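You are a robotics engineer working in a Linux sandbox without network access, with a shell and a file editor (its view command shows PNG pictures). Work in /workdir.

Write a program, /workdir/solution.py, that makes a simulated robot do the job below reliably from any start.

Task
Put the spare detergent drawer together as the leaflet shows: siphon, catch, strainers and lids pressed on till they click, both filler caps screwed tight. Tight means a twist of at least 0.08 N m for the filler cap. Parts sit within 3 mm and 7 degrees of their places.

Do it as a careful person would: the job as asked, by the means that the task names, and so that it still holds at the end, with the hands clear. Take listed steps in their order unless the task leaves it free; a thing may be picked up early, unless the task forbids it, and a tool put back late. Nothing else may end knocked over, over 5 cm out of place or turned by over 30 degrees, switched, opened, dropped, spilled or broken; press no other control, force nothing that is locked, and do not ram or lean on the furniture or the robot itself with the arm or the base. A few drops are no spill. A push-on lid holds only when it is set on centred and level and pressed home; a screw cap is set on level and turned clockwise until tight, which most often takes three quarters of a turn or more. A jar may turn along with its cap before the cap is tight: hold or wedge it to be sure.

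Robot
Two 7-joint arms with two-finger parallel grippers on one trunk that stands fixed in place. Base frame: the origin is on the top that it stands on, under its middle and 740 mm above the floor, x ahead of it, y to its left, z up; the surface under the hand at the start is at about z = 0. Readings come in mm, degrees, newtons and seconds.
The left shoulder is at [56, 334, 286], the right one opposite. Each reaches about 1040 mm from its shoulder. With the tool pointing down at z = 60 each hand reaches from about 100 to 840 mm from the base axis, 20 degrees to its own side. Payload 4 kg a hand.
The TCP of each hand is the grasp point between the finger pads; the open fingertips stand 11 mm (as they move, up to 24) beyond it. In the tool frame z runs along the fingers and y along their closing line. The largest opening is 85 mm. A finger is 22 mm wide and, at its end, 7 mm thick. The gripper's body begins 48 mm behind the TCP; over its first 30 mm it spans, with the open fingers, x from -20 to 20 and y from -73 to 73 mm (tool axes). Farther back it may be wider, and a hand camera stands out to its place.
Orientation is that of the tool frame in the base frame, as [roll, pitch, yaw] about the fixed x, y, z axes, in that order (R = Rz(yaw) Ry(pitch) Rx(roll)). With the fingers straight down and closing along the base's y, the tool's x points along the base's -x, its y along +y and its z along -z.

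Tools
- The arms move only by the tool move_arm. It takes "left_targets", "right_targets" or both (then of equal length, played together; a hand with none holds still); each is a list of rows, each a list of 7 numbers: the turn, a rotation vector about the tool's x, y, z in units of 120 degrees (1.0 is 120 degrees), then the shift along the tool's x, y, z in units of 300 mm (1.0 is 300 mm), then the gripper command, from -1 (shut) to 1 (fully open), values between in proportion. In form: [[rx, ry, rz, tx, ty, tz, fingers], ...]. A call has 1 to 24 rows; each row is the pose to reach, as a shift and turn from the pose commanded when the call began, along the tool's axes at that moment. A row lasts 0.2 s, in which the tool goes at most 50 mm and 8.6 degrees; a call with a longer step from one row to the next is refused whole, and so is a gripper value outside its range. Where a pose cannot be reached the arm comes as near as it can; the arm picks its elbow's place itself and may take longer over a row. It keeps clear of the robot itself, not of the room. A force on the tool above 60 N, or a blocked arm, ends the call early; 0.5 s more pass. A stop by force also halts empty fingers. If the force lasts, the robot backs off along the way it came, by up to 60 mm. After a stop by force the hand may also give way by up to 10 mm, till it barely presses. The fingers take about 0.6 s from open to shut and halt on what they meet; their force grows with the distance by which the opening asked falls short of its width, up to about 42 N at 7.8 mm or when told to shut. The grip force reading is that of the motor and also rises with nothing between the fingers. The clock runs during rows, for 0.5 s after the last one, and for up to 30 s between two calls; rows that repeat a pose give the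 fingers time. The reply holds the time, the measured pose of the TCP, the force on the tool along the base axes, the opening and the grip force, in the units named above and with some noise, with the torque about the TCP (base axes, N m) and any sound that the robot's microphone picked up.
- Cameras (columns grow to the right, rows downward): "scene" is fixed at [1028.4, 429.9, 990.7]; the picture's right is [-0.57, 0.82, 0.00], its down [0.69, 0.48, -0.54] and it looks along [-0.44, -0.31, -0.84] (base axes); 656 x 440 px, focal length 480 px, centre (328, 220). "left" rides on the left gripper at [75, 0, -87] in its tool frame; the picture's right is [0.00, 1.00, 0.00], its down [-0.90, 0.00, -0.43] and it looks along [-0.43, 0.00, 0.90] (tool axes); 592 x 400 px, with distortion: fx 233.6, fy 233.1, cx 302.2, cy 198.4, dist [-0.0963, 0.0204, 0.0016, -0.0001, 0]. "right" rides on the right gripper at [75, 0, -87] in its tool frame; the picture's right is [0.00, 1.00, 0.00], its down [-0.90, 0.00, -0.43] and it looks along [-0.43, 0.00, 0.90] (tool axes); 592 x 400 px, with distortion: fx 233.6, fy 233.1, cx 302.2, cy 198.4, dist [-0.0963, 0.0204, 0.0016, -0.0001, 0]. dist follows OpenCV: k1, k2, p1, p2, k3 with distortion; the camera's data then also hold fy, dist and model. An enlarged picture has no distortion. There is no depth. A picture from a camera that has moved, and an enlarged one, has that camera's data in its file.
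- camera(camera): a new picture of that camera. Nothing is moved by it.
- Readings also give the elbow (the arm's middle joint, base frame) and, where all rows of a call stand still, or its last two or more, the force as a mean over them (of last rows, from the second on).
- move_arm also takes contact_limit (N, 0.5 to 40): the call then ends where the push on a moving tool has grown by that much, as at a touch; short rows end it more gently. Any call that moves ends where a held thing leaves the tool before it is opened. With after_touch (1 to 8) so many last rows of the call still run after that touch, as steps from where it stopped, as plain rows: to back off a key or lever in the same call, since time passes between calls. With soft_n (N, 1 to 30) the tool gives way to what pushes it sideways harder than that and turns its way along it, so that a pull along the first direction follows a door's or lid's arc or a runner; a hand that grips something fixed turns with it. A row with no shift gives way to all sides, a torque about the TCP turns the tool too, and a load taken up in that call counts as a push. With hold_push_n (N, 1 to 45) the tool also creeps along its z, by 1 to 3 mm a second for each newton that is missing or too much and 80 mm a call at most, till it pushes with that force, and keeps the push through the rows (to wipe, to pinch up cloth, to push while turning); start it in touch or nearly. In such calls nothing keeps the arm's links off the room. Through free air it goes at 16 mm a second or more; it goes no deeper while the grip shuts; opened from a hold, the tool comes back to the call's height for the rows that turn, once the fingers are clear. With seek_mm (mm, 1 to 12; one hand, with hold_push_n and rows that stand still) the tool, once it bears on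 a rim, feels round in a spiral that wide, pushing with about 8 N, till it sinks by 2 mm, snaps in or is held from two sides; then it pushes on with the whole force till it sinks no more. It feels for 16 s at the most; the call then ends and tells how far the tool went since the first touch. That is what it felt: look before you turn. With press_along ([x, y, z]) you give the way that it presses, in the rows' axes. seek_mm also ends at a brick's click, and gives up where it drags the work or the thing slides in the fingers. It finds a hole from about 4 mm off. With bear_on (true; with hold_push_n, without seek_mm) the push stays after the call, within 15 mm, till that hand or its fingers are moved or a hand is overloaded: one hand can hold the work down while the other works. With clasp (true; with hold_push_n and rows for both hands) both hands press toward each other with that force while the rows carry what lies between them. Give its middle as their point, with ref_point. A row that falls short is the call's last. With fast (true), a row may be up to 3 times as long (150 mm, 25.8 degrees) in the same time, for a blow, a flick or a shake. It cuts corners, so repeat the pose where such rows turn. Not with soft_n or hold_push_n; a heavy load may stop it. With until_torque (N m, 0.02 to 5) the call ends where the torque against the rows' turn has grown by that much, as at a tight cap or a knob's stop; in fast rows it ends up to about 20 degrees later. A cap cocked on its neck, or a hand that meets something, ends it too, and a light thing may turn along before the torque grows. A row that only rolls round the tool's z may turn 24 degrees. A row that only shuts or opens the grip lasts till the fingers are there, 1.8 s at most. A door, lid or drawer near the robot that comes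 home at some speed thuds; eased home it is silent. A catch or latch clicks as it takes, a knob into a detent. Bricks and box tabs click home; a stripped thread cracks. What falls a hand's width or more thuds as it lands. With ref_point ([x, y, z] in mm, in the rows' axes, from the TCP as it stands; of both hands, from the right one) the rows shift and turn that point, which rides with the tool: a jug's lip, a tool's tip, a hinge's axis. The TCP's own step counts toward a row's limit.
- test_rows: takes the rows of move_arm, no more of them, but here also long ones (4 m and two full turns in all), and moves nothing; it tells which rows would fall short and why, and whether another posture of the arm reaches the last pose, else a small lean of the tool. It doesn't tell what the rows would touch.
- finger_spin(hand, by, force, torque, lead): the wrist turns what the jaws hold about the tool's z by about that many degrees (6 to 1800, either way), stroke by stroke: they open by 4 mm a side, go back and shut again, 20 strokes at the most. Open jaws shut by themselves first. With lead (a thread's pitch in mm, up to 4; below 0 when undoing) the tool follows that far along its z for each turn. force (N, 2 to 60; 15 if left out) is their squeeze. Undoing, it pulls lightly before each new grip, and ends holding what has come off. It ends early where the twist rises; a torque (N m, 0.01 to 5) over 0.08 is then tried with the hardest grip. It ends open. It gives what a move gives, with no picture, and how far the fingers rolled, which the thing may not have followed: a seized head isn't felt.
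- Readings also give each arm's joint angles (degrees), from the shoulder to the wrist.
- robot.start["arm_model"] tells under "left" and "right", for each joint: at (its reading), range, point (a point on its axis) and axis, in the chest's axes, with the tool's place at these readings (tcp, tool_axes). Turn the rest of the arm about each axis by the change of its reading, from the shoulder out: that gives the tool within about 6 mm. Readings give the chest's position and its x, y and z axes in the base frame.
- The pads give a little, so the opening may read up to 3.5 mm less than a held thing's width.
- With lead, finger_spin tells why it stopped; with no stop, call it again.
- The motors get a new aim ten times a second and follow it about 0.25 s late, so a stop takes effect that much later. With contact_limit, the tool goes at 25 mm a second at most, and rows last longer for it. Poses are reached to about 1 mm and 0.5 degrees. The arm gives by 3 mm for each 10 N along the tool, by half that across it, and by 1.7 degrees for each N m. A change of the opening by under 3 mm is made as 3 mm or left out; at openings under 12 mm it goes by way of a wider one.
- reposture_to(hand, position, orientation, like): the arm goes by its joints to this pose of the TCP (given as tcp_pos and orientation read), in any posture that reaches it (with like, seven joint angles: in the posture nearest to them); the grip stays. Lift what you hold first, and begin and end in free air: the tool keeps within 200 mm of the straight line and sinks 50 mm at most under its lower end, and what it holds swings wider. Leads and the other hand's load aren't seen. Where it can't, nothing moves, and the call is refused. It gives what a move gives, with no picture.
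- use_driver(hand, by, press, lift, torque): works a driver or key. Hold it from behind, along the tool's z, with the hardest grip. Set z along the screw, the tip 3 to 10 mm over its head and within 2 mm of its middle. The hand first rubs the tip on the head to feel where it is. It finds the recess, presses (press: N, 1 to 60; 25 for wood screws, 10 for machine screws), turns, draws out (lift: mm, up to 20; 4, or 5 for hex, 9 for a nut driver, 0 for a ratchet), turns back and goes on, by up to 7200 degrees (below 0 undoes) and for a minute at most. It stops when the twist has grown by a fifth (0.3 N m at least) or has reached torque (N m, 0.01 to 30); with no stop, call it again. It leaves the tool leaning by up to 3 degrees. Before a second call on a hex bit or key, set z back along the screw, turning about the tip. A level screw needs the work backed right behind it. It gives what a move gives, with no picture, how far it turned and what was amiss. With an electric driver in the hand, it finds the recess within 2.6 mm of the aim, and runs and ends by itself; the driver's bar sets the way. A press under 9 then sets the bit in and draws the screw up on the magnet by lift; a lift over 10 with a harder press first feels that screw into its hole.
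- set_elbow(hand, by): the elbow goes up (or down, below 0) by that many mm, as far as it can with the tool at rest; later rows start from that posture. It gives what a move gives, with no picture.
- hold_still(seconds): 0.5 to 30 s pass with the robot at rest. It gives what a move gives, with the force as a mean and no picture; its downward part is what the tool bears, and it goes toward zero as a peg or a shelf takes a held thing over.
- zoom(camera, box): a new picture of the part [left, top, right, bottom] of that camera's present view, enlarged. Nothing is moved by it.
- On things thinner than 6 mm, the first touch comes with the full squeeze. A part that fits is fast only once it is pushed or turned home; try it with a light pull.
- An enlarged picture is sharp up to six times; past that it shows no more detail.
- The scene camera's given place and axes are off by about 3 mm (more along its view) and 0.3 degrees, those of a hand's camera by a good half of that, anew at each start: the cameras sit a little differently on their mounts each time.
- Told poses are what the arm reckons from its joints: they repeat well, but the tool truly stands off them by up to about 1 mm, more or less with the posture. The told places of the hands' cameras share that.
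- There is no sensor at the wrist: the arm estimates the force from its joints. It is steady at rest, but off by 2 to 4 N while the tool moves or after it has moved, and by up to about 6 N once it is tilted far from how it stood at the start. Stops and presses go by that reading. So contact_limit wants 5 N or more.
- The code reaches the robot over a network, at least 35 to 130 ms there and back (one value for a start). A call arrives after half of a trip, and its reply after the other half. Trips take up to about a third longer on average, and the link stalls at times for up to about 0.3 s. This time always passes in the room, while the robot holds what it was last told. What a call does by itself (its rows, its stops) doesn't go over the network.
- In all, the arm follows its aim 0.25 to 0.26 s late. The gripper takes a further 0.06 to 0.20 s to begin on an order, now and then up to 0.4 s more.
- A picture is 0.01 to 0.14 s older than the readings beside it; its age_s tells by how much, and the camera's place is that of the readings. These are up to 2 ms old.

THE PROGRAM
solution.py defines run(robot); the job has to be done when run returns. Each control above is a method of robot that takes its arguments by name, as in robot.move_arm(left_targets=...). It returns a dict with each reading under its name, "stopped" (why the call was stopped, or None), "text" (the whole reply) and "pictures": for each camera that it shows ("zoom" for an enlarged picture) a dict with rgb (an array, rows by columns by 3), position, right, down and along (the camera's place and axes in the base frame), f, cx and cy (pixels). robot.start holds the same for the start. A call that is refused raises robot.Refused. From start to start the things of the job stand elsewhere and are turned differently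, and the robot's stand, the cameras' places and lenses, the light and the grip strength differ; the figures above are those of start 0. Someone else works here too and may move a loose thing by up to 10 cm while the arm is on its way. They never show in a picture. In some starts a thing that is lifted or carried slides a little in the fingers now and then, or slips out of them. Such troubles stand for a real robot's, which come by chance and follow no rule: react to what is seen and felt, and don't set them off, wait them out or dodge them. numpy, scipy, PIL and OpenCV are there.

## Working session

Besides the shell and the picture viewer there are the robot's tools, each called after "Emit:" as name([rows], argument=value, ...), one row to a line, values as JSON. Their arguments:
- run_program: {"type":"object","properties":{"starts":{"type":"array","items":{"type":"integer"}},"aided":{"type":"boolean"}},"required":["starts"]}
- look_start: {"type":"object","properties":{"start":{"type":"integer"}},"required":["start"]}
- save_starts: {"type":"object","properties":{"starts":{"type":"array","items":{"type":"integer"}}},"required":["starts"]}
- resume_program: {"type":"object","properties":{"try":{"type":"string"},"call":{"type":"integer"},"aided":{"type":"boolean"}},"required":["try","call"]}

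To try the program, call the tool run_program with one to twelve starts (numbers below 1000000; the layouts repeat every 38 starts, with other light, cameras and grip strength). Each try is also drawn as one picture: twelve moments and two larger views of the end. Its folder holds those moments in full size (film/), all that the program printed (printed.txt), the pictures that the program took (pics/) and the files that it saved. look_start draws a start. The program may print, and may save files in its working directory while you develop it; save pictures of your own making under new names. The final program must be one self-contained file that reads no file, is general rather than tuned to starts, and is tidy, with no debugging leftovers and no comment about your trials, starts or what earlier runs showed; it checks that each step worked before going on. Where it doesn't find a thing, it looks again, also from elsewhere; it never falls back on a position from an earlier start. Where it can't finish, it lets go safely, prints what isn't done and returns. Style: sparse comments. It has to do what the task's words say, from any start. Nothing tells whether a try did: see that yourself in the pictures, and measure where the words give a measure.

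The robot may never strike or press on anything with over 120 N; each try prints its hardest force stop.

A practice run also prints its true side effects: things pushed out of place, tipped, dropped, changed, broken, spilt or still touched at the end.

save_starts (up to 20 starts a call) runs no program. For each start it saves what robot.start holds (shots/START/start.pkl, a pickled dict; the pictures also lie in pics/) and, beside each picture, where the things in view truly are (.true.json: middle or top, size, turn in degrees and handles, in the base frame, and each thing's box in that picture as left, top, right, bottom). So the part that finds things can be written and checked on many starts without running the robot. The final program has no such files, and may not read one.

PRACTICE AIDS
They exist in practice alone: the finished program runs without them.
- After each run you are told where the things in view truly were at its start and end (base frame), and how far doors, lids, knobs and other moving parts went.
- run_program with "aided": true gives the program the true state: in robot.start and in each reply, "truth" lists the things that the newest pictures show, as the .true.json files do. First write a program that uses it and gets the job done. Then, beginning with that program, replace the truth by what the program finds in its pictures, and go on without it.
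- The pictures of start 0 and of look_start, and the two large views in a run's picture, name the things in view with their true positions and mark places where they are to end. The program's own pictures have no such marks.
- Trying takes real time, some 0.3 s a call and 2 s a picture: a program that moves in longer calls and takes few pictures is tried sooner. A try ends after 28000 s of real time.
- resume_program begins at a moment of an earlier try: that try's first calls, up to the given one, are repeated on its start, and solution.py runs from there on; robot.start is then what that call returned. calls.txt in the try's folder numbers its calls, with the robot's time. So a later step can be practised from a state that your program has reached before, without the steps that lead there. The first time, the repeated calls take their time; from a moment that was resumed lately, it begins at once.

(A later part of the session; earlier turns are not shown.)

```bash
cd /workdir && cat src/f_plan.py
```

```text
# ---------------------------------------------------------------- free space and routes

TRAVEL = 98.0  # height that clears every part
SWIVELS = np.array([-50.0, -30, -15, 0, 15, 30, 50])


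def lowest(boxes):
    return -boxes.beyond(-Z[None])[:, 0]


class Room:
    """What is known to stand in the way."""

    def __init__(self, hands, leaflet, things):
        self.hands, self.leaflet, self.things = hands, leaflet, things
        self.clutter, self.table = [], [hand.arm.shoulder[:2] for hand in hands]
        lean = turn(Y, -13.8)
        mast = [block((-118, 68), 58, (78, 102)), block((-230, -50), 160, (720, 920)),
                Solid(block(38, 38, (0, 680)).points @ lean.T + (-12, 0, 95), axes=lean)]
        self.mast = Shape(mast + [lathe([(110, 0), (110, 80)])], step=200)
        self.fixtures = Boxes(*zip(*(solid.box for solid in mast))) + balls([(0, 0, z) for z in (10, 35, 60)], 53)
        for hand in hands:
            column = [np.r_[hand.arm.shoulder[:2], z] for z in range(10, 240, 30)]
            self.fixtures += balls(column + [hand.arm.shoulder], [50] * len(column) + [70])
        self.floor_plan = np.empty((0, 2))
        for hand in hands:
            self.widen(hand.arm.shoulder[None], 110)
            self.widen(hand.body(hand.q).poses[0, :, :3, 3], 75)

    def widen(self, points, radius):
        """Walls lie outside the convex outline of all that stands in the room."""
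        discs = (points[:, None, :2] + circle(2 * radius, 0, sides=12)[:, :2]).reshape(-1, 2)
        hull = ConvexHull(np.r_[self.floor_plan, discs])
        self.floor_plan = hull.points[hull.vertices]
        self.outward, self.extent = np.c_[hull.equations[:, :2], np.zeros(len(hull.equations))], -hull.equations[:, 2]

    def take_in(self, thing):
        """A thing that lies on the table shows that there is table, and room round it."""
        if thing is self.leaflet:
            self.widen(apply(thing.T, thing.shape.corners), 1)
        else:
            self.widen(thing.middle[None], 90 if thing.last_seen is not None else 130)
            self.table.append(thing.middle[:2])

    def wall_gap(self, boxes, bold=True):
        """The gap to that outline; if bold, it lies farther out on the side from which the leaflet is read."""
        leeway = 130 * (1 - self.outward @ self.leaflet.T[:3, 1]) if bold and self.leaflet.known else 0
        return (self.extent + leeway - boxes.beyond(self.outward)).min(1)

    def tall(self):
        return self.fixtures + self.leaflet.shape.boxes.at(self.leaflet.T, 6) if self.leaflet.known else self.fixtures

    def obstacles(self, *without, clutter=True):
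        standing = [t for t in self.things if t.known and t not in without and t.base not in self.hands]
        return sum([t.shape.boxes.at(t.T) for t in standing] + self.clutter * clutter, self.tall())

    def screens(self, without=()):
        """The shapes and poses of what may hide a thing from a camera."""
        known = [t for t in self.things + [self.leaflet] if t.known and t not in without]
        return [(t.shape, t.T) for t in known] + [(self.mast, np.eye(4))]

    def gap(self, hand, q, fixed):
        body = hand.body(q)
        return np.minimum.reduce([body.gap(fixed), self.wall_gap(body) + 15, lowest(body) - 70])

    def other_arm(self, hand, margin):
        body = hand.other.body(hand.other.q)
        return Boxes(body.poses[0], body.half, body.margin + margin)

    def postures(self, hand, tools, ends=None):
        """Cost and joint angles of the best posture for each tool pose, from which its end can be reached."""
        arm, count = hand.arm, len(tools)
        swivel = np.tile(SWIVELS, count)
        cost, q = 0.012 * np.abs(swivel), None
        for T in (tools,) if ends is None else (ends, tools):
            last, q = q, arm.postures(np.repeat(T, len(SWIVELS), 0), swivel)
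            room = np.minimum(arm.room(q), np.minimum(q[:, 3], np.abs(q[:, 5])) - 6)
            cost += np.where(room < 4, np.inf, 0.004 * np.maximum(22 - room, 0) ** 2)
            cost[np.abs(q - (q if last is None else last))[:, 3:].max(1) > 60] = np.inf
            live = np.flatnonzero(np.isfinite(cost))
            if len(live):
                links = arm.links(q[live])[0]
                gap = np.minimum.reduce([links.gap(self.tall()), self.wall_gap(links), lowest(links) - 80])
                cost[live] += np.where(gap < 0, np.inf, 0.03 * (20 - gap))
                cost[live] -= 0.03 * np.minimum(self.wall_gap(links, False), 0)
        cost += 0.004 * np.abs(q - hand.q).max(1)
        best = cost.reshape(count, -1).argmin(1) + len(SWIVELS) * np.arange(count)
        return cost[best], q[best]

    def route(self, hand, goal):
        """Postures to pass through on the way to the goal, or None: a lazy search over via points."""
        arm, fixed = hand.arm, self.obstacles() + self.other_arm(hand, 15)
        ends = np.array([hand.q, goal])
        end_gaps, end_tools = self.gap(hand, ends, fixed), arm.forward(ends)[2]
        if end_gaps[1] < -3:
            return None
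        random = np.random.default_rng(0)
        raised = [arm.follow(ends, shifted(end_tools, height * Z), 6)[0] for height in (60, 150, 280)]
        between = ends[0] + random.uniform(size=(150, 1)) * (ends[1] - ends[0])
        between += random.normal(size=(150, 7)) * (20, 15, 15, 20, 20, 20, 15) - (0, 10, 0, 15, 0, 0, 0)
        vias = np.vstack(raised + [ends * (1, 0, 1, 0.8, 1, 1, 1), between])
        nodes = np.r_[ends, vias[(arm.room(vias) > 5) & (self.gap(hand, vias, fixed) > 14)][:45]]
        lengths = np.abs(nodes[:, None] - nodes).max(-1) + 20
        checked = set()

        def is_clear(a, b):
            path = nodes[a] + np.linspace(0, 1, int(lengths[a, b] / 1.5))[:, None] * (nodes[b] - nodes[a])
            away = np.linalg.norm(arm.forward(path)[2][:, None, :3, 3] - end_tools[:, :3, 3], axis=-1)
            return (self.gap(hand, path, fixed) > np.minimum(14, (end_gaps - 2 + 0.15 * away).min(1))).all()

        while len(checked) < 200:
            before, chain = dijkstra(lengths, indices=0, return_predecessors=True)[1], [1]
            if before[1] < 0:
                break
            while chain[0]:
                chain.insert(0, before[chain[0]])
            for a, b in zip(chain, chain[1:]):
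                if (a, b) not in checked:
                    checked.add((a, b))
                    if not is_clear(a, b):
                        lengths[a, b] = lengths[b, a] = 0
                        break
            else:
                return nodes[chain[1:]]
        return None

    def refuges(self, hand, avoid):
        """High postures of a hand that keep well away from some boxes, the nearest first."""
        random = np.random.default_rng(0)
        upright = random.uniform((-170, -20, 0, 20, 0, 50, 0), (170, 20, 0, 100, 0, 100, 0), (1500, 7))
        q = hand.q + random.uniform(size=upright.shape) ** 0.7 * (upright - hand.q) * (1, 1, 1, 1, 1, 1, 0)
        q = q[hand.arm.room(q) > 10]
        q = q[(self.gap(hand, q, self.tall()) > 14) & (lowest(hand.body(q)) > 200)]
        gap = hand.body(q).gap(avoid, 120.0)
        cost = np.abs(q - hand.q).max(1) - 1.2 * gap
        return q[gap > 25][np.argsort(cost[gap > 25])]


# ---------------------------------------------------------------- choosing grasps

class Offers:
    """For each grasp of a thing at a pose: what it costs a hand, over all symmetric turns of the thing."""

    def __init__(self, room, hand, thing, T, grasps, tilt_cost=0.025, most_tilt=61):
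        turns = T @ thing.kind.symmetries
        tools = turns[:, None] @ grasps.poses
        tilt = np.degrees(np.arccos(np.clip(-tools[..., 2, 2], -1, 1)))
        cost, rise = np.where(tilt < most_tilt, tilt_cost * tilt, np.inf), np.zeros(tilt.shape)
        obstacles, slack = room.obstacles(thing), 0 if grasps is thing.kind.grasps else 2.5
        foot = lowest(thing.shape.boxes.at(turns)).max()
        for width in np.unique(grasps.widths):
            live = np.nonzero(np.isfinite(cost) & (grasps.widths == width))
            if len(live[0]):
                gripper = gripper_boxes(width).at(tools[live])
                low = lowest(gripper)
                gap = np.minimum(gripper.gap(obstacles), room.wall_gap(gripper) + 4 * slack)
                cost[live] += np.where(np.minimum(gap, low - 0.2) < -slack, np.inf, 1.5 * np.exp(-gap.clip(-3) / 2.5))
                rise[live] = TRAVEL - np.minimum(low, foot)
        live, self.q = np.nonzero(np.isfinite(cost)), np.zeros(cost.shape + (7,))
        if len(live[0]):
            extra, self.q[live] = room.postures(hand, shifted(tools[live], rise[live][:, None] * Z), tools[live])
            cost[live] += extra
        best = cost.argmin(0), np.arange(len(grasps.poses))
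        self.hand, self.grasps, self.cost = hand, grasps, cost[best]
        self.turn, self.rise, self.q = thing.kind.symmetries[best[0]], rise[best], self.q[best]


class Leg:
    """The next stretch of a part's way: which hand and grasp, and where it goes from there."""

    def __init__(self, cost, take, index, give=None, target=None, meeting=None):
        self.cost, self.take, self.index, self.give = cost, take, index, give
        self.target, self.meeting = target, meeting


class Planner:
    """Finds a way to a part's seat: straight, by way of the other hand, or by way of the table."""

    HANDOVER, RELAY, DEAD_END = 7.0, 12.0, 100.0

    def __init__(self, room, part, failures=0):
        self.room, self.part = room, part
        self.whims = np.random.default_rng(failures).uniform(0, min(failures, 4) * 1.5, len(part.kind.grasps.costs))
        self.seats = {hand: self.at_seat(hand, part.kind.grasps) for hand in room.hands}

    def can_seat(self):
        return any(np.isfinite(seat.cost).any() for seat in self.seats.values())

    def at_seat(self, hand, grasps):
        return Offers(self.room, hand, self.part, self.part.home, grasps, 0.08, 10 if self.part.joint == 'screw' else 55)

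    def at_rest(self, T):
        offers = [Offers(self.room, hand, self.part, T, self.part.kind.grasps) for hand in self.room.hands]
        for offer in offers:
            offer.cost = offer.cost + offer.grasps.costs + self.whims
        return offers

    def in_hand(self, hand):
        """The grasp that a hand truly has, as an offer."""
        grasps = Grasps([(inverse(self.part.local), int(round(hand.opening)), 0.0)])
        return [types.SimpleNamespace(hand=hand, grasps=grasps, cost=np.zeros(1))]

    def next_leg(self, by_table=False):
        part = self.part
        takes = self.in_hand(part.base) if part.base in self.room.hands else self.at_rest(part.T)
        if not any(np.isfinite(take.cost).any() for take in takes):
            raise Trouble(f'neither hand can take the {part.name} where it lies')
        best = self.onward(takes, True)
        least = min(take.cost.min() for take in takes)
        if by_table:
            best = min(filter(None, self.relays(takes)), key=lambda leg: leg.cost, default=best)
        elif best is None or best.cost > least + self.RELAY + 8:
            best = min(filter(None, [best, *self.relays(takes)]), key=lambda leg: leg.cost, default=None)
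        if best is None or best.cost > self.DEAD_END:
            best = min(filter(None, [best, *self.relays(takes, True)]), key=lambda leg: leg.cost, default=None)
        if best is None:
            raise Trouble(f'there is no way to bring the {part.name} to its place')
        return best

    def onward(self, takes, with_meeting):
        """The best leg that goes straight to the seat or into the other hand."""
        legs = []
        for take in takes:
            own = take.grasps is not self.part.kind.grasps
            give = self.at_seat(take.hand, take.grasps) if own else self.seats[take.hand]
            cost = take.cost + give.cost + 0.5 * take.grasps.costs
            legs.append(Leg(cost.min(), take, cost.argmin(), give))
        best = min(legs, key=lambda leg: leg.cost)
        pairs = sorted((pair for take in takes for pair in self.pairs(take)), key=lambda pair: pair[0])
        for cost, take, index, grasp, width in pairs[:10]:
            if cost >= best.cost:
                break
            meeting = self.meeting(take, index, grasp, width) if with_meeting else True
            if meeting:
                return Leg(cost, take, index, meeting=meeting)
        return best if np.isfinite(best.cost) else None

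    def pairs(self, take):
        """Grasps for the two hands that leave each other room."""
        seat, turns = self.seats[take.hand.other], self.part.kind.symmetries
        turns = turns[::max(1, len(turns) // 4)]
        second = seat.cost + 1.5 * seat.grasps.costs + self.whims
        for j in np.argsort(second)[:8]:
            for i in np.argsort(take.cost)[:24]:
                if np.isfinite(take.cost[i] + second[j]):
                    grasps, width = turns @ seat.grasps.poses[j], seat.grasps.widths[j]
                    fixed = gripper_boxes(take.grasps.widths[i]).at(take.grasps.poses[i])
                    gap = gripper_boxes(width).at(grasps).gap(fixed)
                    for k in np.flatnonzero(gap > 1.5):
                        cost = self.HANDOVER + take.cost[i] + second[j] + 3 * np.exp(-gap[k] / 4)
                        yield cost, take, i, grasps[k], width

    def meeting(self, take, index, grasp, width):
        """Postures in which the second hand can come to its grasp on the part that the first one holds."""
        room, first, second = self.room, take.hand, take.hand.other
        own = take.grasps.poses[index]
        turns = Rotation.random(2500, random_state=0).as_matrix()
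        turns = turns[((turns @ own[:3, 2])[:, 2] < -0.1) & ((turns @ grasp[:3, 2])[:, 2] < -0.1)]
        if not len(turns):
            return None
        held = np.tile(np.eye(4), (len(turns), 1, 1))
        held[:, :3, :3] = turns
        held[:, :3, 3] = np.random.default_rng(0).uniform((170, -180, 150), (460, 180, 300), (len(turns), 3))
        giving, taking = held @ own, held @ grasp
        cost_a, qa = room.postures(first, giving, giving @ pose(p=-70 * Z))
        cost_b, qb = room.postures(second, taking @ pose(p=-70 * Z), taking)
        cost, obstacles = cost_a + cost_b + 0.01 * held[:, 2, 3], room.obstacles(self.part)
        for k in np.argsort(cost)[:60]:
            a = gripper_boxes(take.grasps.widths[index]).at(giving[k]) + self.part.shape.boxes.at(held[k])
            b = gripper_boxes(width).at(taking[k])
            links_a, links_b = first.arm.links(qa[k])[0], second.arm.links(qb[k])[0]
            apart = min(links_b.gap(Boxes(links_a.poses[0], links_a.half, links_a.margin) + a), links_a.gap(b))
            if np.isfinite(cost[k]) and min(apart, (a + b).gap(obstacles), lowest(a + b) - 85, room.wall_gap(a + b)) > 15:
                return types.SimpleNamespace(giving=giving[k], first=qa[k], second=qb[k], grasp=grasp, width=width)
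        return None

    def relays(self, takes, any_way=False):
        """Legs that set the part down on a free spot from which it is easier to go on."""
        room, part = self.room, self.part
        footprint = Delaunay(np.array(room.table))
        spots = np.array(list(itertools.product(range(120, 640, 20), range(-440, 441, 20), [0])), float)
        spots = spots[footprint.find_simplex(spots[:, :2]) >= 0]
        space = balls(spots[:, None] + 20 * Z, 0).gap(room.obstacles(part), 150.0) - part.shape.reach
        far = np.max([np.linalg.norm(spots - hand.arm.shoulder * (1, 1, 0), axis=1) for hand in room.hands], 0)
        worth = np.where(space > -0.5 * part.shape.reach, np.minimum(space, 70) - 0.4 * np.maximum(far - 480, 0), -np.inf)
        lying = min(part.kind.rests, key=lambda rest: np.abs(rest[2, :3] @ part.kind.symmetries[:, :3, :3]
                                                             - part.T[2, :3]).sum(1).min())
        for _ in range(3):
            spot = spots[worth.argmax()]
            worth[np.linalg.norm(spots - spot, axis=1) < 110] = -np.inf
            for rest in (lying, *(r for r in part.kind.rests if r is not lying and (r[2, 2] > 0.99 or any_way))):
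                for yaw in range(0, 360 // part.kind.turns if rest[2, 2] > 0.99 else 360, 60):
                    T = pose(turn(Z, yaw), spot) @ rest
                    if part.shape.boxes.at(T).gap(room.obstacles(part))[0] > 12:
                        yield self.relay(takes, T)

    def relay(self, takes, T):
        legs = []
        for take in takes:
            give = Offers(self.room, take.hand, self.part, T, take.grasps)
            cost = take.cost + give.cost + self.RELAY
            legs.append(Leg(cost.min(), take, cost.argmin(), give, T))
        leg = min(legs, key=lambda leg: leg.cost)
        if not np.isfinite(leg.cost):
            return None
        rest = self.onward(self.at_rest(T), False)
        leg.cost += rest.cost if rest else self.DEAD_END
        return leg
```

```bash
cd /workdir && cat src/g_search.py src/h_sight.py
```

```text
# ---------------------------------------------------------------- spotting things by their colour

SIGHT = 750.0  # mm within which a hand's camera is trusted to find a part


def table_grid(step, x=(-160, 1100), y=(-1100, 1100)):
    return np.stack(np.meshgrid(np.arange(*x, step), np.arange(*y, step), 0.0), -1).reshape(-1, 3)


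def table_balance(view):
    """The gains that make the table grey 100; it is colder than the pale things on it."""
    spots = table_grid(10, (100, 560), (-450, 450))
    colours = view.colours(view.project(spots[view.sees(spots)])[0], 1.5)
    a, b = chroma(colours)
    plain = np.hypot(a - np.median(a), b - np.median(b)) < 0.2
    low, high = np.percentile((a - b)[plain], (10, 45))
    return 100 / np.median(colours[plain & (a - b >= low) & (a - b <= high)], 0)


def probes(shape, eye, depth, count=28):
    """Pairs of points just inside and just outside a shape's outline."""
    at, _, out, length, rim = shape.edges_from(eye)
    pairs = at[:, None] + out[:, None] * [[-depth], [depth]]
    covered = shape.hides(eye, (2 * pairs - eye).reshape(-1, 3), slack=0).reshape(-1, 2)
    run = np.cumsum(length * (rim & covered[:, 0] & ~covered[:, 1]) + 1e-9)
    return pairs[np.searchsorted(run, (np.arange(count) + 0.5) / count * run[-1])]


def probe_depth(kind):
    return max(3.0, kind.shape.reach / 14)


@functools.cache
def probe_table(kind, way):
    """The probes of a thing that lies in one of its ways, for all slopes and bearings of the line of sight."""
    rest, shape = kind.rests[way], kind.coloured
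    eyes = [[shape.middle + 700 * rest[:3, :3].T @ turn(Z, bearing) @ turn(Y, slope) @ Z
             for bearing in range(10, 370, 20)] for slope in range(7, 75, 15)]
    return apply(rest, [[probes(shape, eye, probe_depth(kind)) for eye in row] for row in eyes]).astype(np.float32)


def sample(image, pixels):
    flat = np.asarray(pixels, np.float32).reshape(-1, 2)
    rows = np.resize(flat, (len(flat) // 1000 + 1, 1000, 2))
    return cv2.remap(image, rows, None, cv2.INTER_LINEAR, borderValue=np.nan).ravel()[:len(flat)].reshape(pixels.shape[:-1])


def clearness(likeness, needed):
    """How evenly the pairs of probes have the colour inside and not outside; hidden probes are NaN."""
    worth = np.clip(3 * (likeness[..., 0] - likeness[..., 1]), 0, 1)
    count = np.isfinite(worth).sum(-1)
    mean, square = (np.nansum(worth ** k, -1) / np.maximum(count, 1) for k in (1, 2))
    return (mean - 0.5 * np.sqrt(np.maximum(square - mean ** 2, 0))) * np.clip(count / needed, 0, 1) ** 1.5


def uncovered(view, others):
    """The pixels that show the table or things not yet known."""
    pixels = np.stack(np.meshgrid(*(np.arange(1, n, 3) for n in view.size)), -1)
    seen = view.sees(view.on_level(pixels.reshape(-1, 2), 2), others).reshape(pixels.shape[:2])
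    seen = cv2.resize(seen.astype(np.uint8), view.size, interpolation=cv2.INTER_NEAREST)
    return cv2.erode(seen, np.ones((3, 3))) > 0


def colour_map(kind, view, mask):
    """How much each pixel has a kind's colour, and the same averaged over the kind's size."""
    size = kind.shape.reach * view.f / view.eye[2]
    likeness = kind.tint(cv2.GaussianBlur(view.rgb, (0, 0), 0.22 * probe_depth(kind)))
    if kind.tint is white:
        levels = np.clip(np.where(mask, likeness, 0) * 100 + 100, 0, 255).astype(np.uint8)
        likeness -= cv2.medianBlur(levels, 2 * min(int(1.5 * size), 100) + 1) / np.float32(100) - 1
    likeness = np.clip(likeness, 0, 1)
    return np.where(mask, likeness, np.nan), cv2.GaussianBlur(np.minimum(likeness, 0.4) * mask, (0, 0), 0.4 * size)


def sightings(kind, views, masks, ways=1, most=8):
    """Poses on the table at which the views show a kind's colour in its outline, the clearest first."""
    depth, reach = probe_depth(kind), kind.shape.reach
    maps = [colour_map(kind, view, mask) for view, mask in zip(views, masks)]
    spots = table_grid(1.3 * depth)
    spots = spots[np.min([np.linalg.norm(spots - view.eye, axis=1) for view in views], 0) < SIGHT + reach]
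    middles = spots + apply(kind.rests[0], kind.shape.middle)
    mass = np.nansum([sample(blobs, view.project(middles)[0]) for view, (_, blobs) in zip(views, maps)], 0)
    spots = spots[np.argsort(-mass)[:np.clip((mass > 0.04).sum(), 1, 5000)]].astype(np.float32)
    found = []
    for way, rest in enumerate(kind.rests[:ways]):
        period = 360 / kind.turns if abs(rest[2, 2]) > 0.99 else 360
        yaws = np.linspace(0, period, 1 if period < 20 else int(period * reach / (80 * depth)), endpoint=False)
        sights = [unit(view.eye - spots - apply(rest, kind.shape.middle)) for view in views]
        scores = []
        for yaw in yaws:
            samples = []
            for view, sight, (likeness, _) in zip(views, sights, maps):
                slope = np.minimum(np.degrees(np.arccos(sight[:, 2])) // 15, 4).astype(int)
                bearing = ((np.degrees(np.arctan2(sight[:, 1], sight[:, 0])) - yaw) // 20 % 18).astype(int)
                pairs = probe_table(kind, way)[slope, bearing].reshape(len(spots), -1, 3) @ turn(Z, -yaw)
                samples.append(sample(likeness, view.project(pairs + spots[:, None])[0]))
            scores.append(clearness(np.concatenate(samples, 1).reshape(len(spots), -1, 2), 10 + 10 * len(views)))
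        scores = np.array(scores)
        for _ in range(most):
            k, i = np.unravel_index(scores.argmax(), scores.shape)
            if scores[k, i] < 0.2:
                break
            found.append((scores[k, i], pose(turn(Z, yaws[k]), spots[i]) @ rest))
            alike = np.abs((yaws - yaws[k] + period / 2) % period - period / 2) < 45
            close = np.linalg.norm(spots - spots[i], axis=1) < reach
            scores[close & (alike[:, None] | (scores < 0.6 * scores[k, i]))] = 0
    return [T for _, T in sorted(found, key=lambda pair: -pair[0])[:most]]


def stands_out(kind, T, views, others):
    """How clearly the views show a kind's colour within its outline at a pose."""
    samples = []
    for view in views:
        pairs = apply(T, probes(kind.coloured, apply(inverse(T), view.eye), 0.7 * probe_depth(kind), 40))
        pixels = view.project(pairs)[0]
        seen = view.sees(pairs[:, 0], others) & view.sees(view.on_level(pixels[:, 1], pairs[:, 1, 2].min() - 1), others)
        samples.append(np.where(seen[:, None], kind.tint(view.colours(pixels, 1.5)), np.nan))
    return clearness(np.concatenate(samples), 10 + 12 * len(views))


# ---------------------------------------------------------------- getting about

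class Motion:
    def __init__(self, robot):
        self.robot = robot
        self.hands = left, right = Hand(robot, 'left'), Hand(robot, 'right')
        left.other, right.other = right, left
        self.leaflet, self.tray, self.block, self.parts = the_things()
        self.things = [self.tray, self.block] + self.parts
        self.room = Room(self.hands, self.leaflet, self.things)

    def rise(self, hand, height=TRAVEL):
        lift = height - lowest(hand.boxes().at(hand.T))[0]
        if lift > 2:
            hand.move(shifted(hand.aim, lift * Z))

    def travel(self, hand, T, q, then=None):
        """Go through free air to a tool pose; the other arm makes way for it and for the pose that follows."""
        q = hand.arm.follow(q, T, 6)[0]
        if np.abs(q - hand.q).max() < 6 and hand.is_at(T, 25):
            return hand.move(T)
        ends = q if then is None else np.r_[q, hand.arm.follow(q, then, 6)[0]]
        meeting = hand.other.load is not None
        free = meeting or hand.body(ends).gap(self.room.other_arm(hand, 25)).min() > 15
        way = self.room.route(hand, q[0]) if free else None
        if way is None and not meeting:
            self.make_way(hand.other, hand.body(np.r_[np.linspace(hand.q, q[0], 4)[1:3], ends]).flat())
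            way = self.room.route(hand, q[0])
        if way is None:
            raise Trouble(f'the {hand.name} hand has no free way')
        for posture in way:
            hand.swing(posture)

    def make_way(self, hand, avoid):
        for refuge in self.room.refuges(hand, avoid)[:5]:
            way = self.room.route(hand, refuge)
            if way is not None:
                for posture in way:
                    hand.swing(posture)
                return


# ---------------------------------------------------------------- finding and measuring

def levelled(T):
    return pose(turn(Z, np.degrees(np.arctan2(T[1, 0], T[0, 0]))), np.r_[T[:2, 3], 0])


def around(shape, T, margin):
    return apply(T, shape.middle + CORNERS * ((shape.high - shape.low) / 2 + margin))


class Sight(Motion):
    LIKELY, SURE = 0.2, 0.4  # the worth of a sighting that counts, and of those that settle where a thing is

    def measure(self, thing, views, prior, start=None, **options):
        """Fit a thing's shape to some views, the other known things being in the way."""
        start = thing.T if start is None else start
        found = fit(thing.shape, start, views, prior, thing.kind.tint, self.room.screens([thing]), **options)
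        if thing.kind.turns > 4:
            middle = apply(found.T, thing.shape.middle)
            R = aligned(start[:3, 2], found.T[:3, 2]) @ start[:3, :3]
            found.T = pose(R, middle - R @ thing.shape.middle)
        return found

    def identify(self, thing, views, start, doubt=1.3, **options):
        """Measure a thing that lies near a pose, and rate the result by edges and colour."""
        shift = doubt * probe_depth(thing.kind)
        prior = spread((shift, shift, 0.2), (0.2, 0.2, 50 * shift / thing.shape.reach))
        found = self.measure(thing, views, prior, start, **options)
        found.worth = found.score * stands_out(thing.kind, found.T, views, self.room.screens([thing]))
        return found

    def calibrate(self, hand):
        """Find how the camera sits on its mount from where it sees the open finger pads."""
        pads = pad_shape(85)
        views = [hand.look(apply(hand.T, solid.points * (1.3, 1, 1) + 3 * s * Y))
                 for solid, s in zip(pads.solids, (1, -1))]
        links = Shape([block(30, (44 * s, 63 * s), (-50, -28)) for s in (1, -1)], step=20)
        for view in views:
            view.blockers = [(links, hand.T)]
        found = max((fit(pads, hand.T @ pose(p=(x, 0, z)), views, spread(1.5, 0.1))
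                     for x in (-2, 2) for z in (-5, -2.5, 0, 2.5, 5)), key=lambda found: found.score)
        hand.calibrated = found.score > 0.7
        if hand.calibrated:
            hand.mount = inverse(views[0].told) @ hand.T @ inverse(found.T) @ views[0].T

    def overview(self):
        """Whole pictures from all three cameras."""
        height, width = self.robot.start['pictures']['scene']['rgb'].shape[:2]
        picture = self.robot.zoom(camera='scene', box=[0, 0, width, height])['pictures']['zoom']
        arms = [piece for hand in self.hands for piece in hand.blockers()]
        scene = View(picture, blockers=arms, balance=table_balance(View(picture, blockers=arms)))
        return [hand.look() for hand in self.hands] + [scene]

    def find_large(self):
        views = self.overview()
        for thing in (self.leaflet, self.tray):
            if not thing.known:
                masks = [uncovered(view, self.room.screens()) for view in views]
                fits = [self.identify(thing, views, T, wobble=3.0) for T in sightings(thing.kind, views, masks, most=12)]
                best = max(fits, key=lambda found: found.worth, default=None)
                if best is None or best.worth < self.LIKELY:
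                    return
                thing.put(best.T)
                thing.trust = 1.0
                self.room.take_in(thing)

    def scan(self, hand, whole, things, ways=1):
        """Find things in a hand's view, the large ones first; those that were known are found anew or lost."""
        close_up = functools.cache(lambda x, y, z, size: hand.look(np.array([x, y, z]) + CORNERS * (size, size, 20)))
        for group in ([t for t in things if t.shape.reach > 60], [t for t in things if t.shape.reach <= 60]):
            former = [(thing, thing.T, thing.trust) for thing in group if thing.known]
            guesses = [(thing, twisted(T, np.r_[0, 0, 0, 0, 0, angle], thing.middle))
                       for thing, T, _ in former for angle in (0, np.pi)]
            for thing in group:
                thing.forget()
            mask = uncovered(whole, self.room.screens()) if group else None
            for kind, thing in {thing.kind: thing for thing in group}.items():
                guesses += [(thing, T) for T in sightings(kind, [whole], [mask], ways)]
            fits = []
            for thing, T in guesses:
                centre = np.round(apply(T, thing.shape.middle) / 20) * 20
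                view = close_up(*centre, 50 if thing.shape.reach <= 60 else 110)
                fits.append((self.identify(thing, [view], T), thing.kind))
            for found, kind in sorted(fits, key=lambda pair: -pair[0].worth):
                thing = next((t for t in group if t.kind is kind and not t.known), None)
                overlap = -kind.shape.boxes.at(found.T).gap(self.room.obstacles(clutter=False))[0]
                if thing and found.worth > self.LIKELY and overlap < 8:
                    thing.put(found.T)
                    thing.trust = found.worth + sum(trust for old, T, trust in former if old.kind is kind
                                                    and np.linalg.norm(apply(T, kind.shape.middle) - thing.middle) < 8)
                    self.room.take_in(thing)

    def lookout(self, spots, weights, heights):
        """The free hand, tool pose and posture that bring most of some weighted spots into view."""
        room, random, choices = self.room, np.random.default_rng(int(weights.sum() * 1e3)), []
        for hand in (hand for hand in self.hands if hand.load is None):
            count = 400
            tools = np.tile(np.eye(4), (count, 1, 1))
            tools[:, :3, :3] = Rotation.from_euler('xyz', random.uniform((160, -20, 0), (200, 20, 360), (count, 3)),
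                                                   degrees=True).as_matrix()
            tools[:, :2, 3] = spots[random.choice(len(spots), count, p=weights / weights.sum()), :2]
            tools[:, :3, 3] += np.c_[random.normal(0, 150, (count, 2)), random.uniform(*heights, count)]
            gripper = hand.boxes().at(tools)
            cost, q = room.postures(hand, tools)
            cost[np.minimum(gripper.gap(room.tall()), room.wall_gap(gripper, False)) < 18] = np.inf
            view, screens = View(hand.lens), room.screens()
            for k in np.flatnonzero(cost < 4)[:25]:
                view.T, view.blockers = tools[k] @ CAMERA, hand.blockers(q[k])
                gain = weights @ self.in_sight(view, spots, screens)
                choices.append((gain / (8 + cost[k] + np.abs(q[k] - hand.q).max() / 25), hand, tools[k], q[k]))
        if not choices:
            raise Trouble('there is no place to look from')
        return max(choices, key=lambda choice: choice[0])[1:]

    def in_sight(self, view, spots, screens):
        """How well a view shows each spot, from 0 to 1."""
        seen = view.sees(spots, screens) & view.inside(view.project(spots)[0], 25)
        return seen * np.clip((SIGHT - np.linalg.norm(spots - view.eye, axis=1)) / 250, 0, 1)

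    def search(self, wanted, centre, radius, heights, ways=1, views=()):
        """Look from one new place after another until the wanted things are found; returns the views."""
        spots, views = table_grid(40) + 10 * Z, list(views)
        weights = 1 / (1 + (np.linalg.norm(spots - centre, axis=1) / radius) ** 4)
        weights *= np.min([np.linalg.norm(spots - hand.arm.shoulder, axis=1) for hand in self.hands], 0) < 1050
        for attempt in range(16):
            if all(thing.trust > self.SURE for thing in wanted):
                break
            screens = self.room.screens()
            unseen = weights * np.prod([1 - 0.8 * self.in_sight(view, spots, screens) for view in views], 0)
            unseen *= 1 if any(not thing.known for thing in wanted) else 0.01
            for thing in (t for t in wanted if t.known and t.trust <= self.SURE):
                unseen += 2 * (np.linalg.norm((spots - thing.middle)[:, :2], axis=1) < thing.shape.reach + 40)
            hand, T, q = self.lookout(spots, unseen * (1 + 1e-3 * attempt), heights)
            try:
                self.travel(hand, T, q)
            except Trouble:
                continue
            views.append(self.look_round(hand, ways if attempt < 8 else 9))
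        if not all(thing.known for thing in wanted):
            raise Trouble('not found: ' + ', '.join(thing.name for thing in wanted if not thing.known))
        return views

    def look_round(self, hand, ways=1):
        if not hand.calibrated and hand.opening > 84:
            self.calibrate(hand)
        if not self.tray.known:
            self.find_large()
        view = hand.look()
        if self.tray.known:
            doubtful = [t for t in self.things if t.known and t.trust <= self.SURE and t.base is None
                        and self.in_sight(view, around(t.shape, t.T, 0), self.room.screens([t])).mean() > 0.3]
            self.scan(hand, view, [t for t in self.things if not t.known] + doubtful, ways)
        return view

    def survey(self):
        """Find everything on the table."""
        for hand in self.hands:
            hand.set_fingers(85)
            hand.feel(shifted(hand.T, max(420 - hand.T[2, 3], 0) * Z))
            hand.balance = table_balance(hand.look())
        views = [self.look_round(hand) for hand in self.hands]
        centre = self.tray.middle if self.tray.known else np.mean([hand.T[:3, 3] for hand in self.hands], 0) * (1, 1, 0)
        for view in self.search([self.tray] + self.parts, centre, 450, (330, 440), views=views):
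            self.note_clutter(view)
        for a, b in itertools.combinations(self.parts, 2):
            if a.kind is b.kind and (a.middle - b.middle) @ (a.home - b.home)[:3, 3] < 0:
                a.local, b.local = b.local, a.local

    def note_clutter(self, view):
        """Keep clear of whatever else is brightly coloured; wood and floor tiles are not."""
        spots = table_grid(25) + 20 * Z
        spots = spots[self.in_sight(view, spots, ()) > 0]
        pixels = view.project(spots)[0]
        mask = cv2.erode(uncovered(view, self.room.screens()).astype(np.float32), np.ones((13, 13)))
        gaudy = (chroma(view.colours(pixels, 2.5))[1] > 0.25) & (sample(mask, pixels) > 0.5)
        gaudy &= balls(spots[:, None], 0).gap(self.room.obstacles(), 40.0) > 25
        if gaudy.any():
            self.room.clutter.append(balls(spots[gaudy], 24))

    def check_load(self, hand):
        """See how the held part sits in the fingers: as it was taken, unless it has clearly slid."""
        part, axes = hand.load, hand.T[:3, :3]
        views, start = [hand.look(around(part.shape, part.T, 10))], hand.T @ part.gripped
        firm = spread((1.2, 0.3, 0.15), (0.5, 1.2, 0.5), axes @ np.c_[np.cross(Y, part.sure), Y, part.sure])
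        found = self.measure(part, views, firm, start)
        fall = unit(-Z + axes[:, 1] * axes[2, 1])
        for doubt, good in ((1, 0.85), (3, 0.5)):
            if found.score < good:
                prior = np.c_[spread((doubt, 0.3, doubt), (1, 8 * doubt, 1), axes), np.r_[4 * fall, 0, 0, 0]]
                slid = self.measure(part, views, prior, start)
                if slid.score > found.score + 0.12:
                    found, part.gripped = slid, inverse(hand.T) @ slid.T
        if found.score < 0.3:
            raise Trouble(f'the {part.name} does not sit in the fingers as it should')
        part.put(found.T, hand)

    def built(self):
        """The things that make up the drawer so far, and their shape in the tray's frame."""
        built = [t for t in self.things if t.fast or t is self.tray]
        return built, Shape.joined([(t.shape, (inverse(self.tray.T) @ t.T)[:3, 3]) for t in built])

    def check_drawer(self, hand, part):
        """Measure the drawer as far as it is built, and then what the part goes on."""
        tray, parent, mouth = self.tray, part.parent, part.home[:3, 3] + part.entry * Z
        views = [hand.look(mouth + CORNERS * (size, size, 10)) for size in (110, 45)]
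        built, drawer = self.built()
        screens, best = self.room.screens(built), Fit(tray.T)
        for shift, swing in ((1.5, 0.7), (8, 5)):
            prior = spread((shift, shift, 0.5), (0.15, 0.15, swing))
            found = fit(drawer, levelled(tray.T), views, prior, white if len(built) < 4 else None, screens)
            best = found if found.score > best.score + 0.05 else best
            if best.score > 0.55:
                break
        if best.score < 0.35:
            views, prior = self.overview(), spread((12, 12, 0), (0, 0, 8))
            starts = [shifted(tray.T, step) for step in table_grid(35, (-105, 106), (-105, 106))]
            fits = [fit(drawer, levelled(T), views, prior, None, screens, wobble=3.0) for T in starts]
            tray.put(max(fits, key=lambda found: found.score).T)
            raise Trouble('the drawer is not where it was')
        tray.put(best.T)
        if parent is not tray:
            found = self.measure(parent, views, spread((0.5, 0.5, 0.1), (0, 0, 0.2)))
            if found.score > 0.5:
                tray.put(found.T @ inverse(parent.T) @ tray.T)
```

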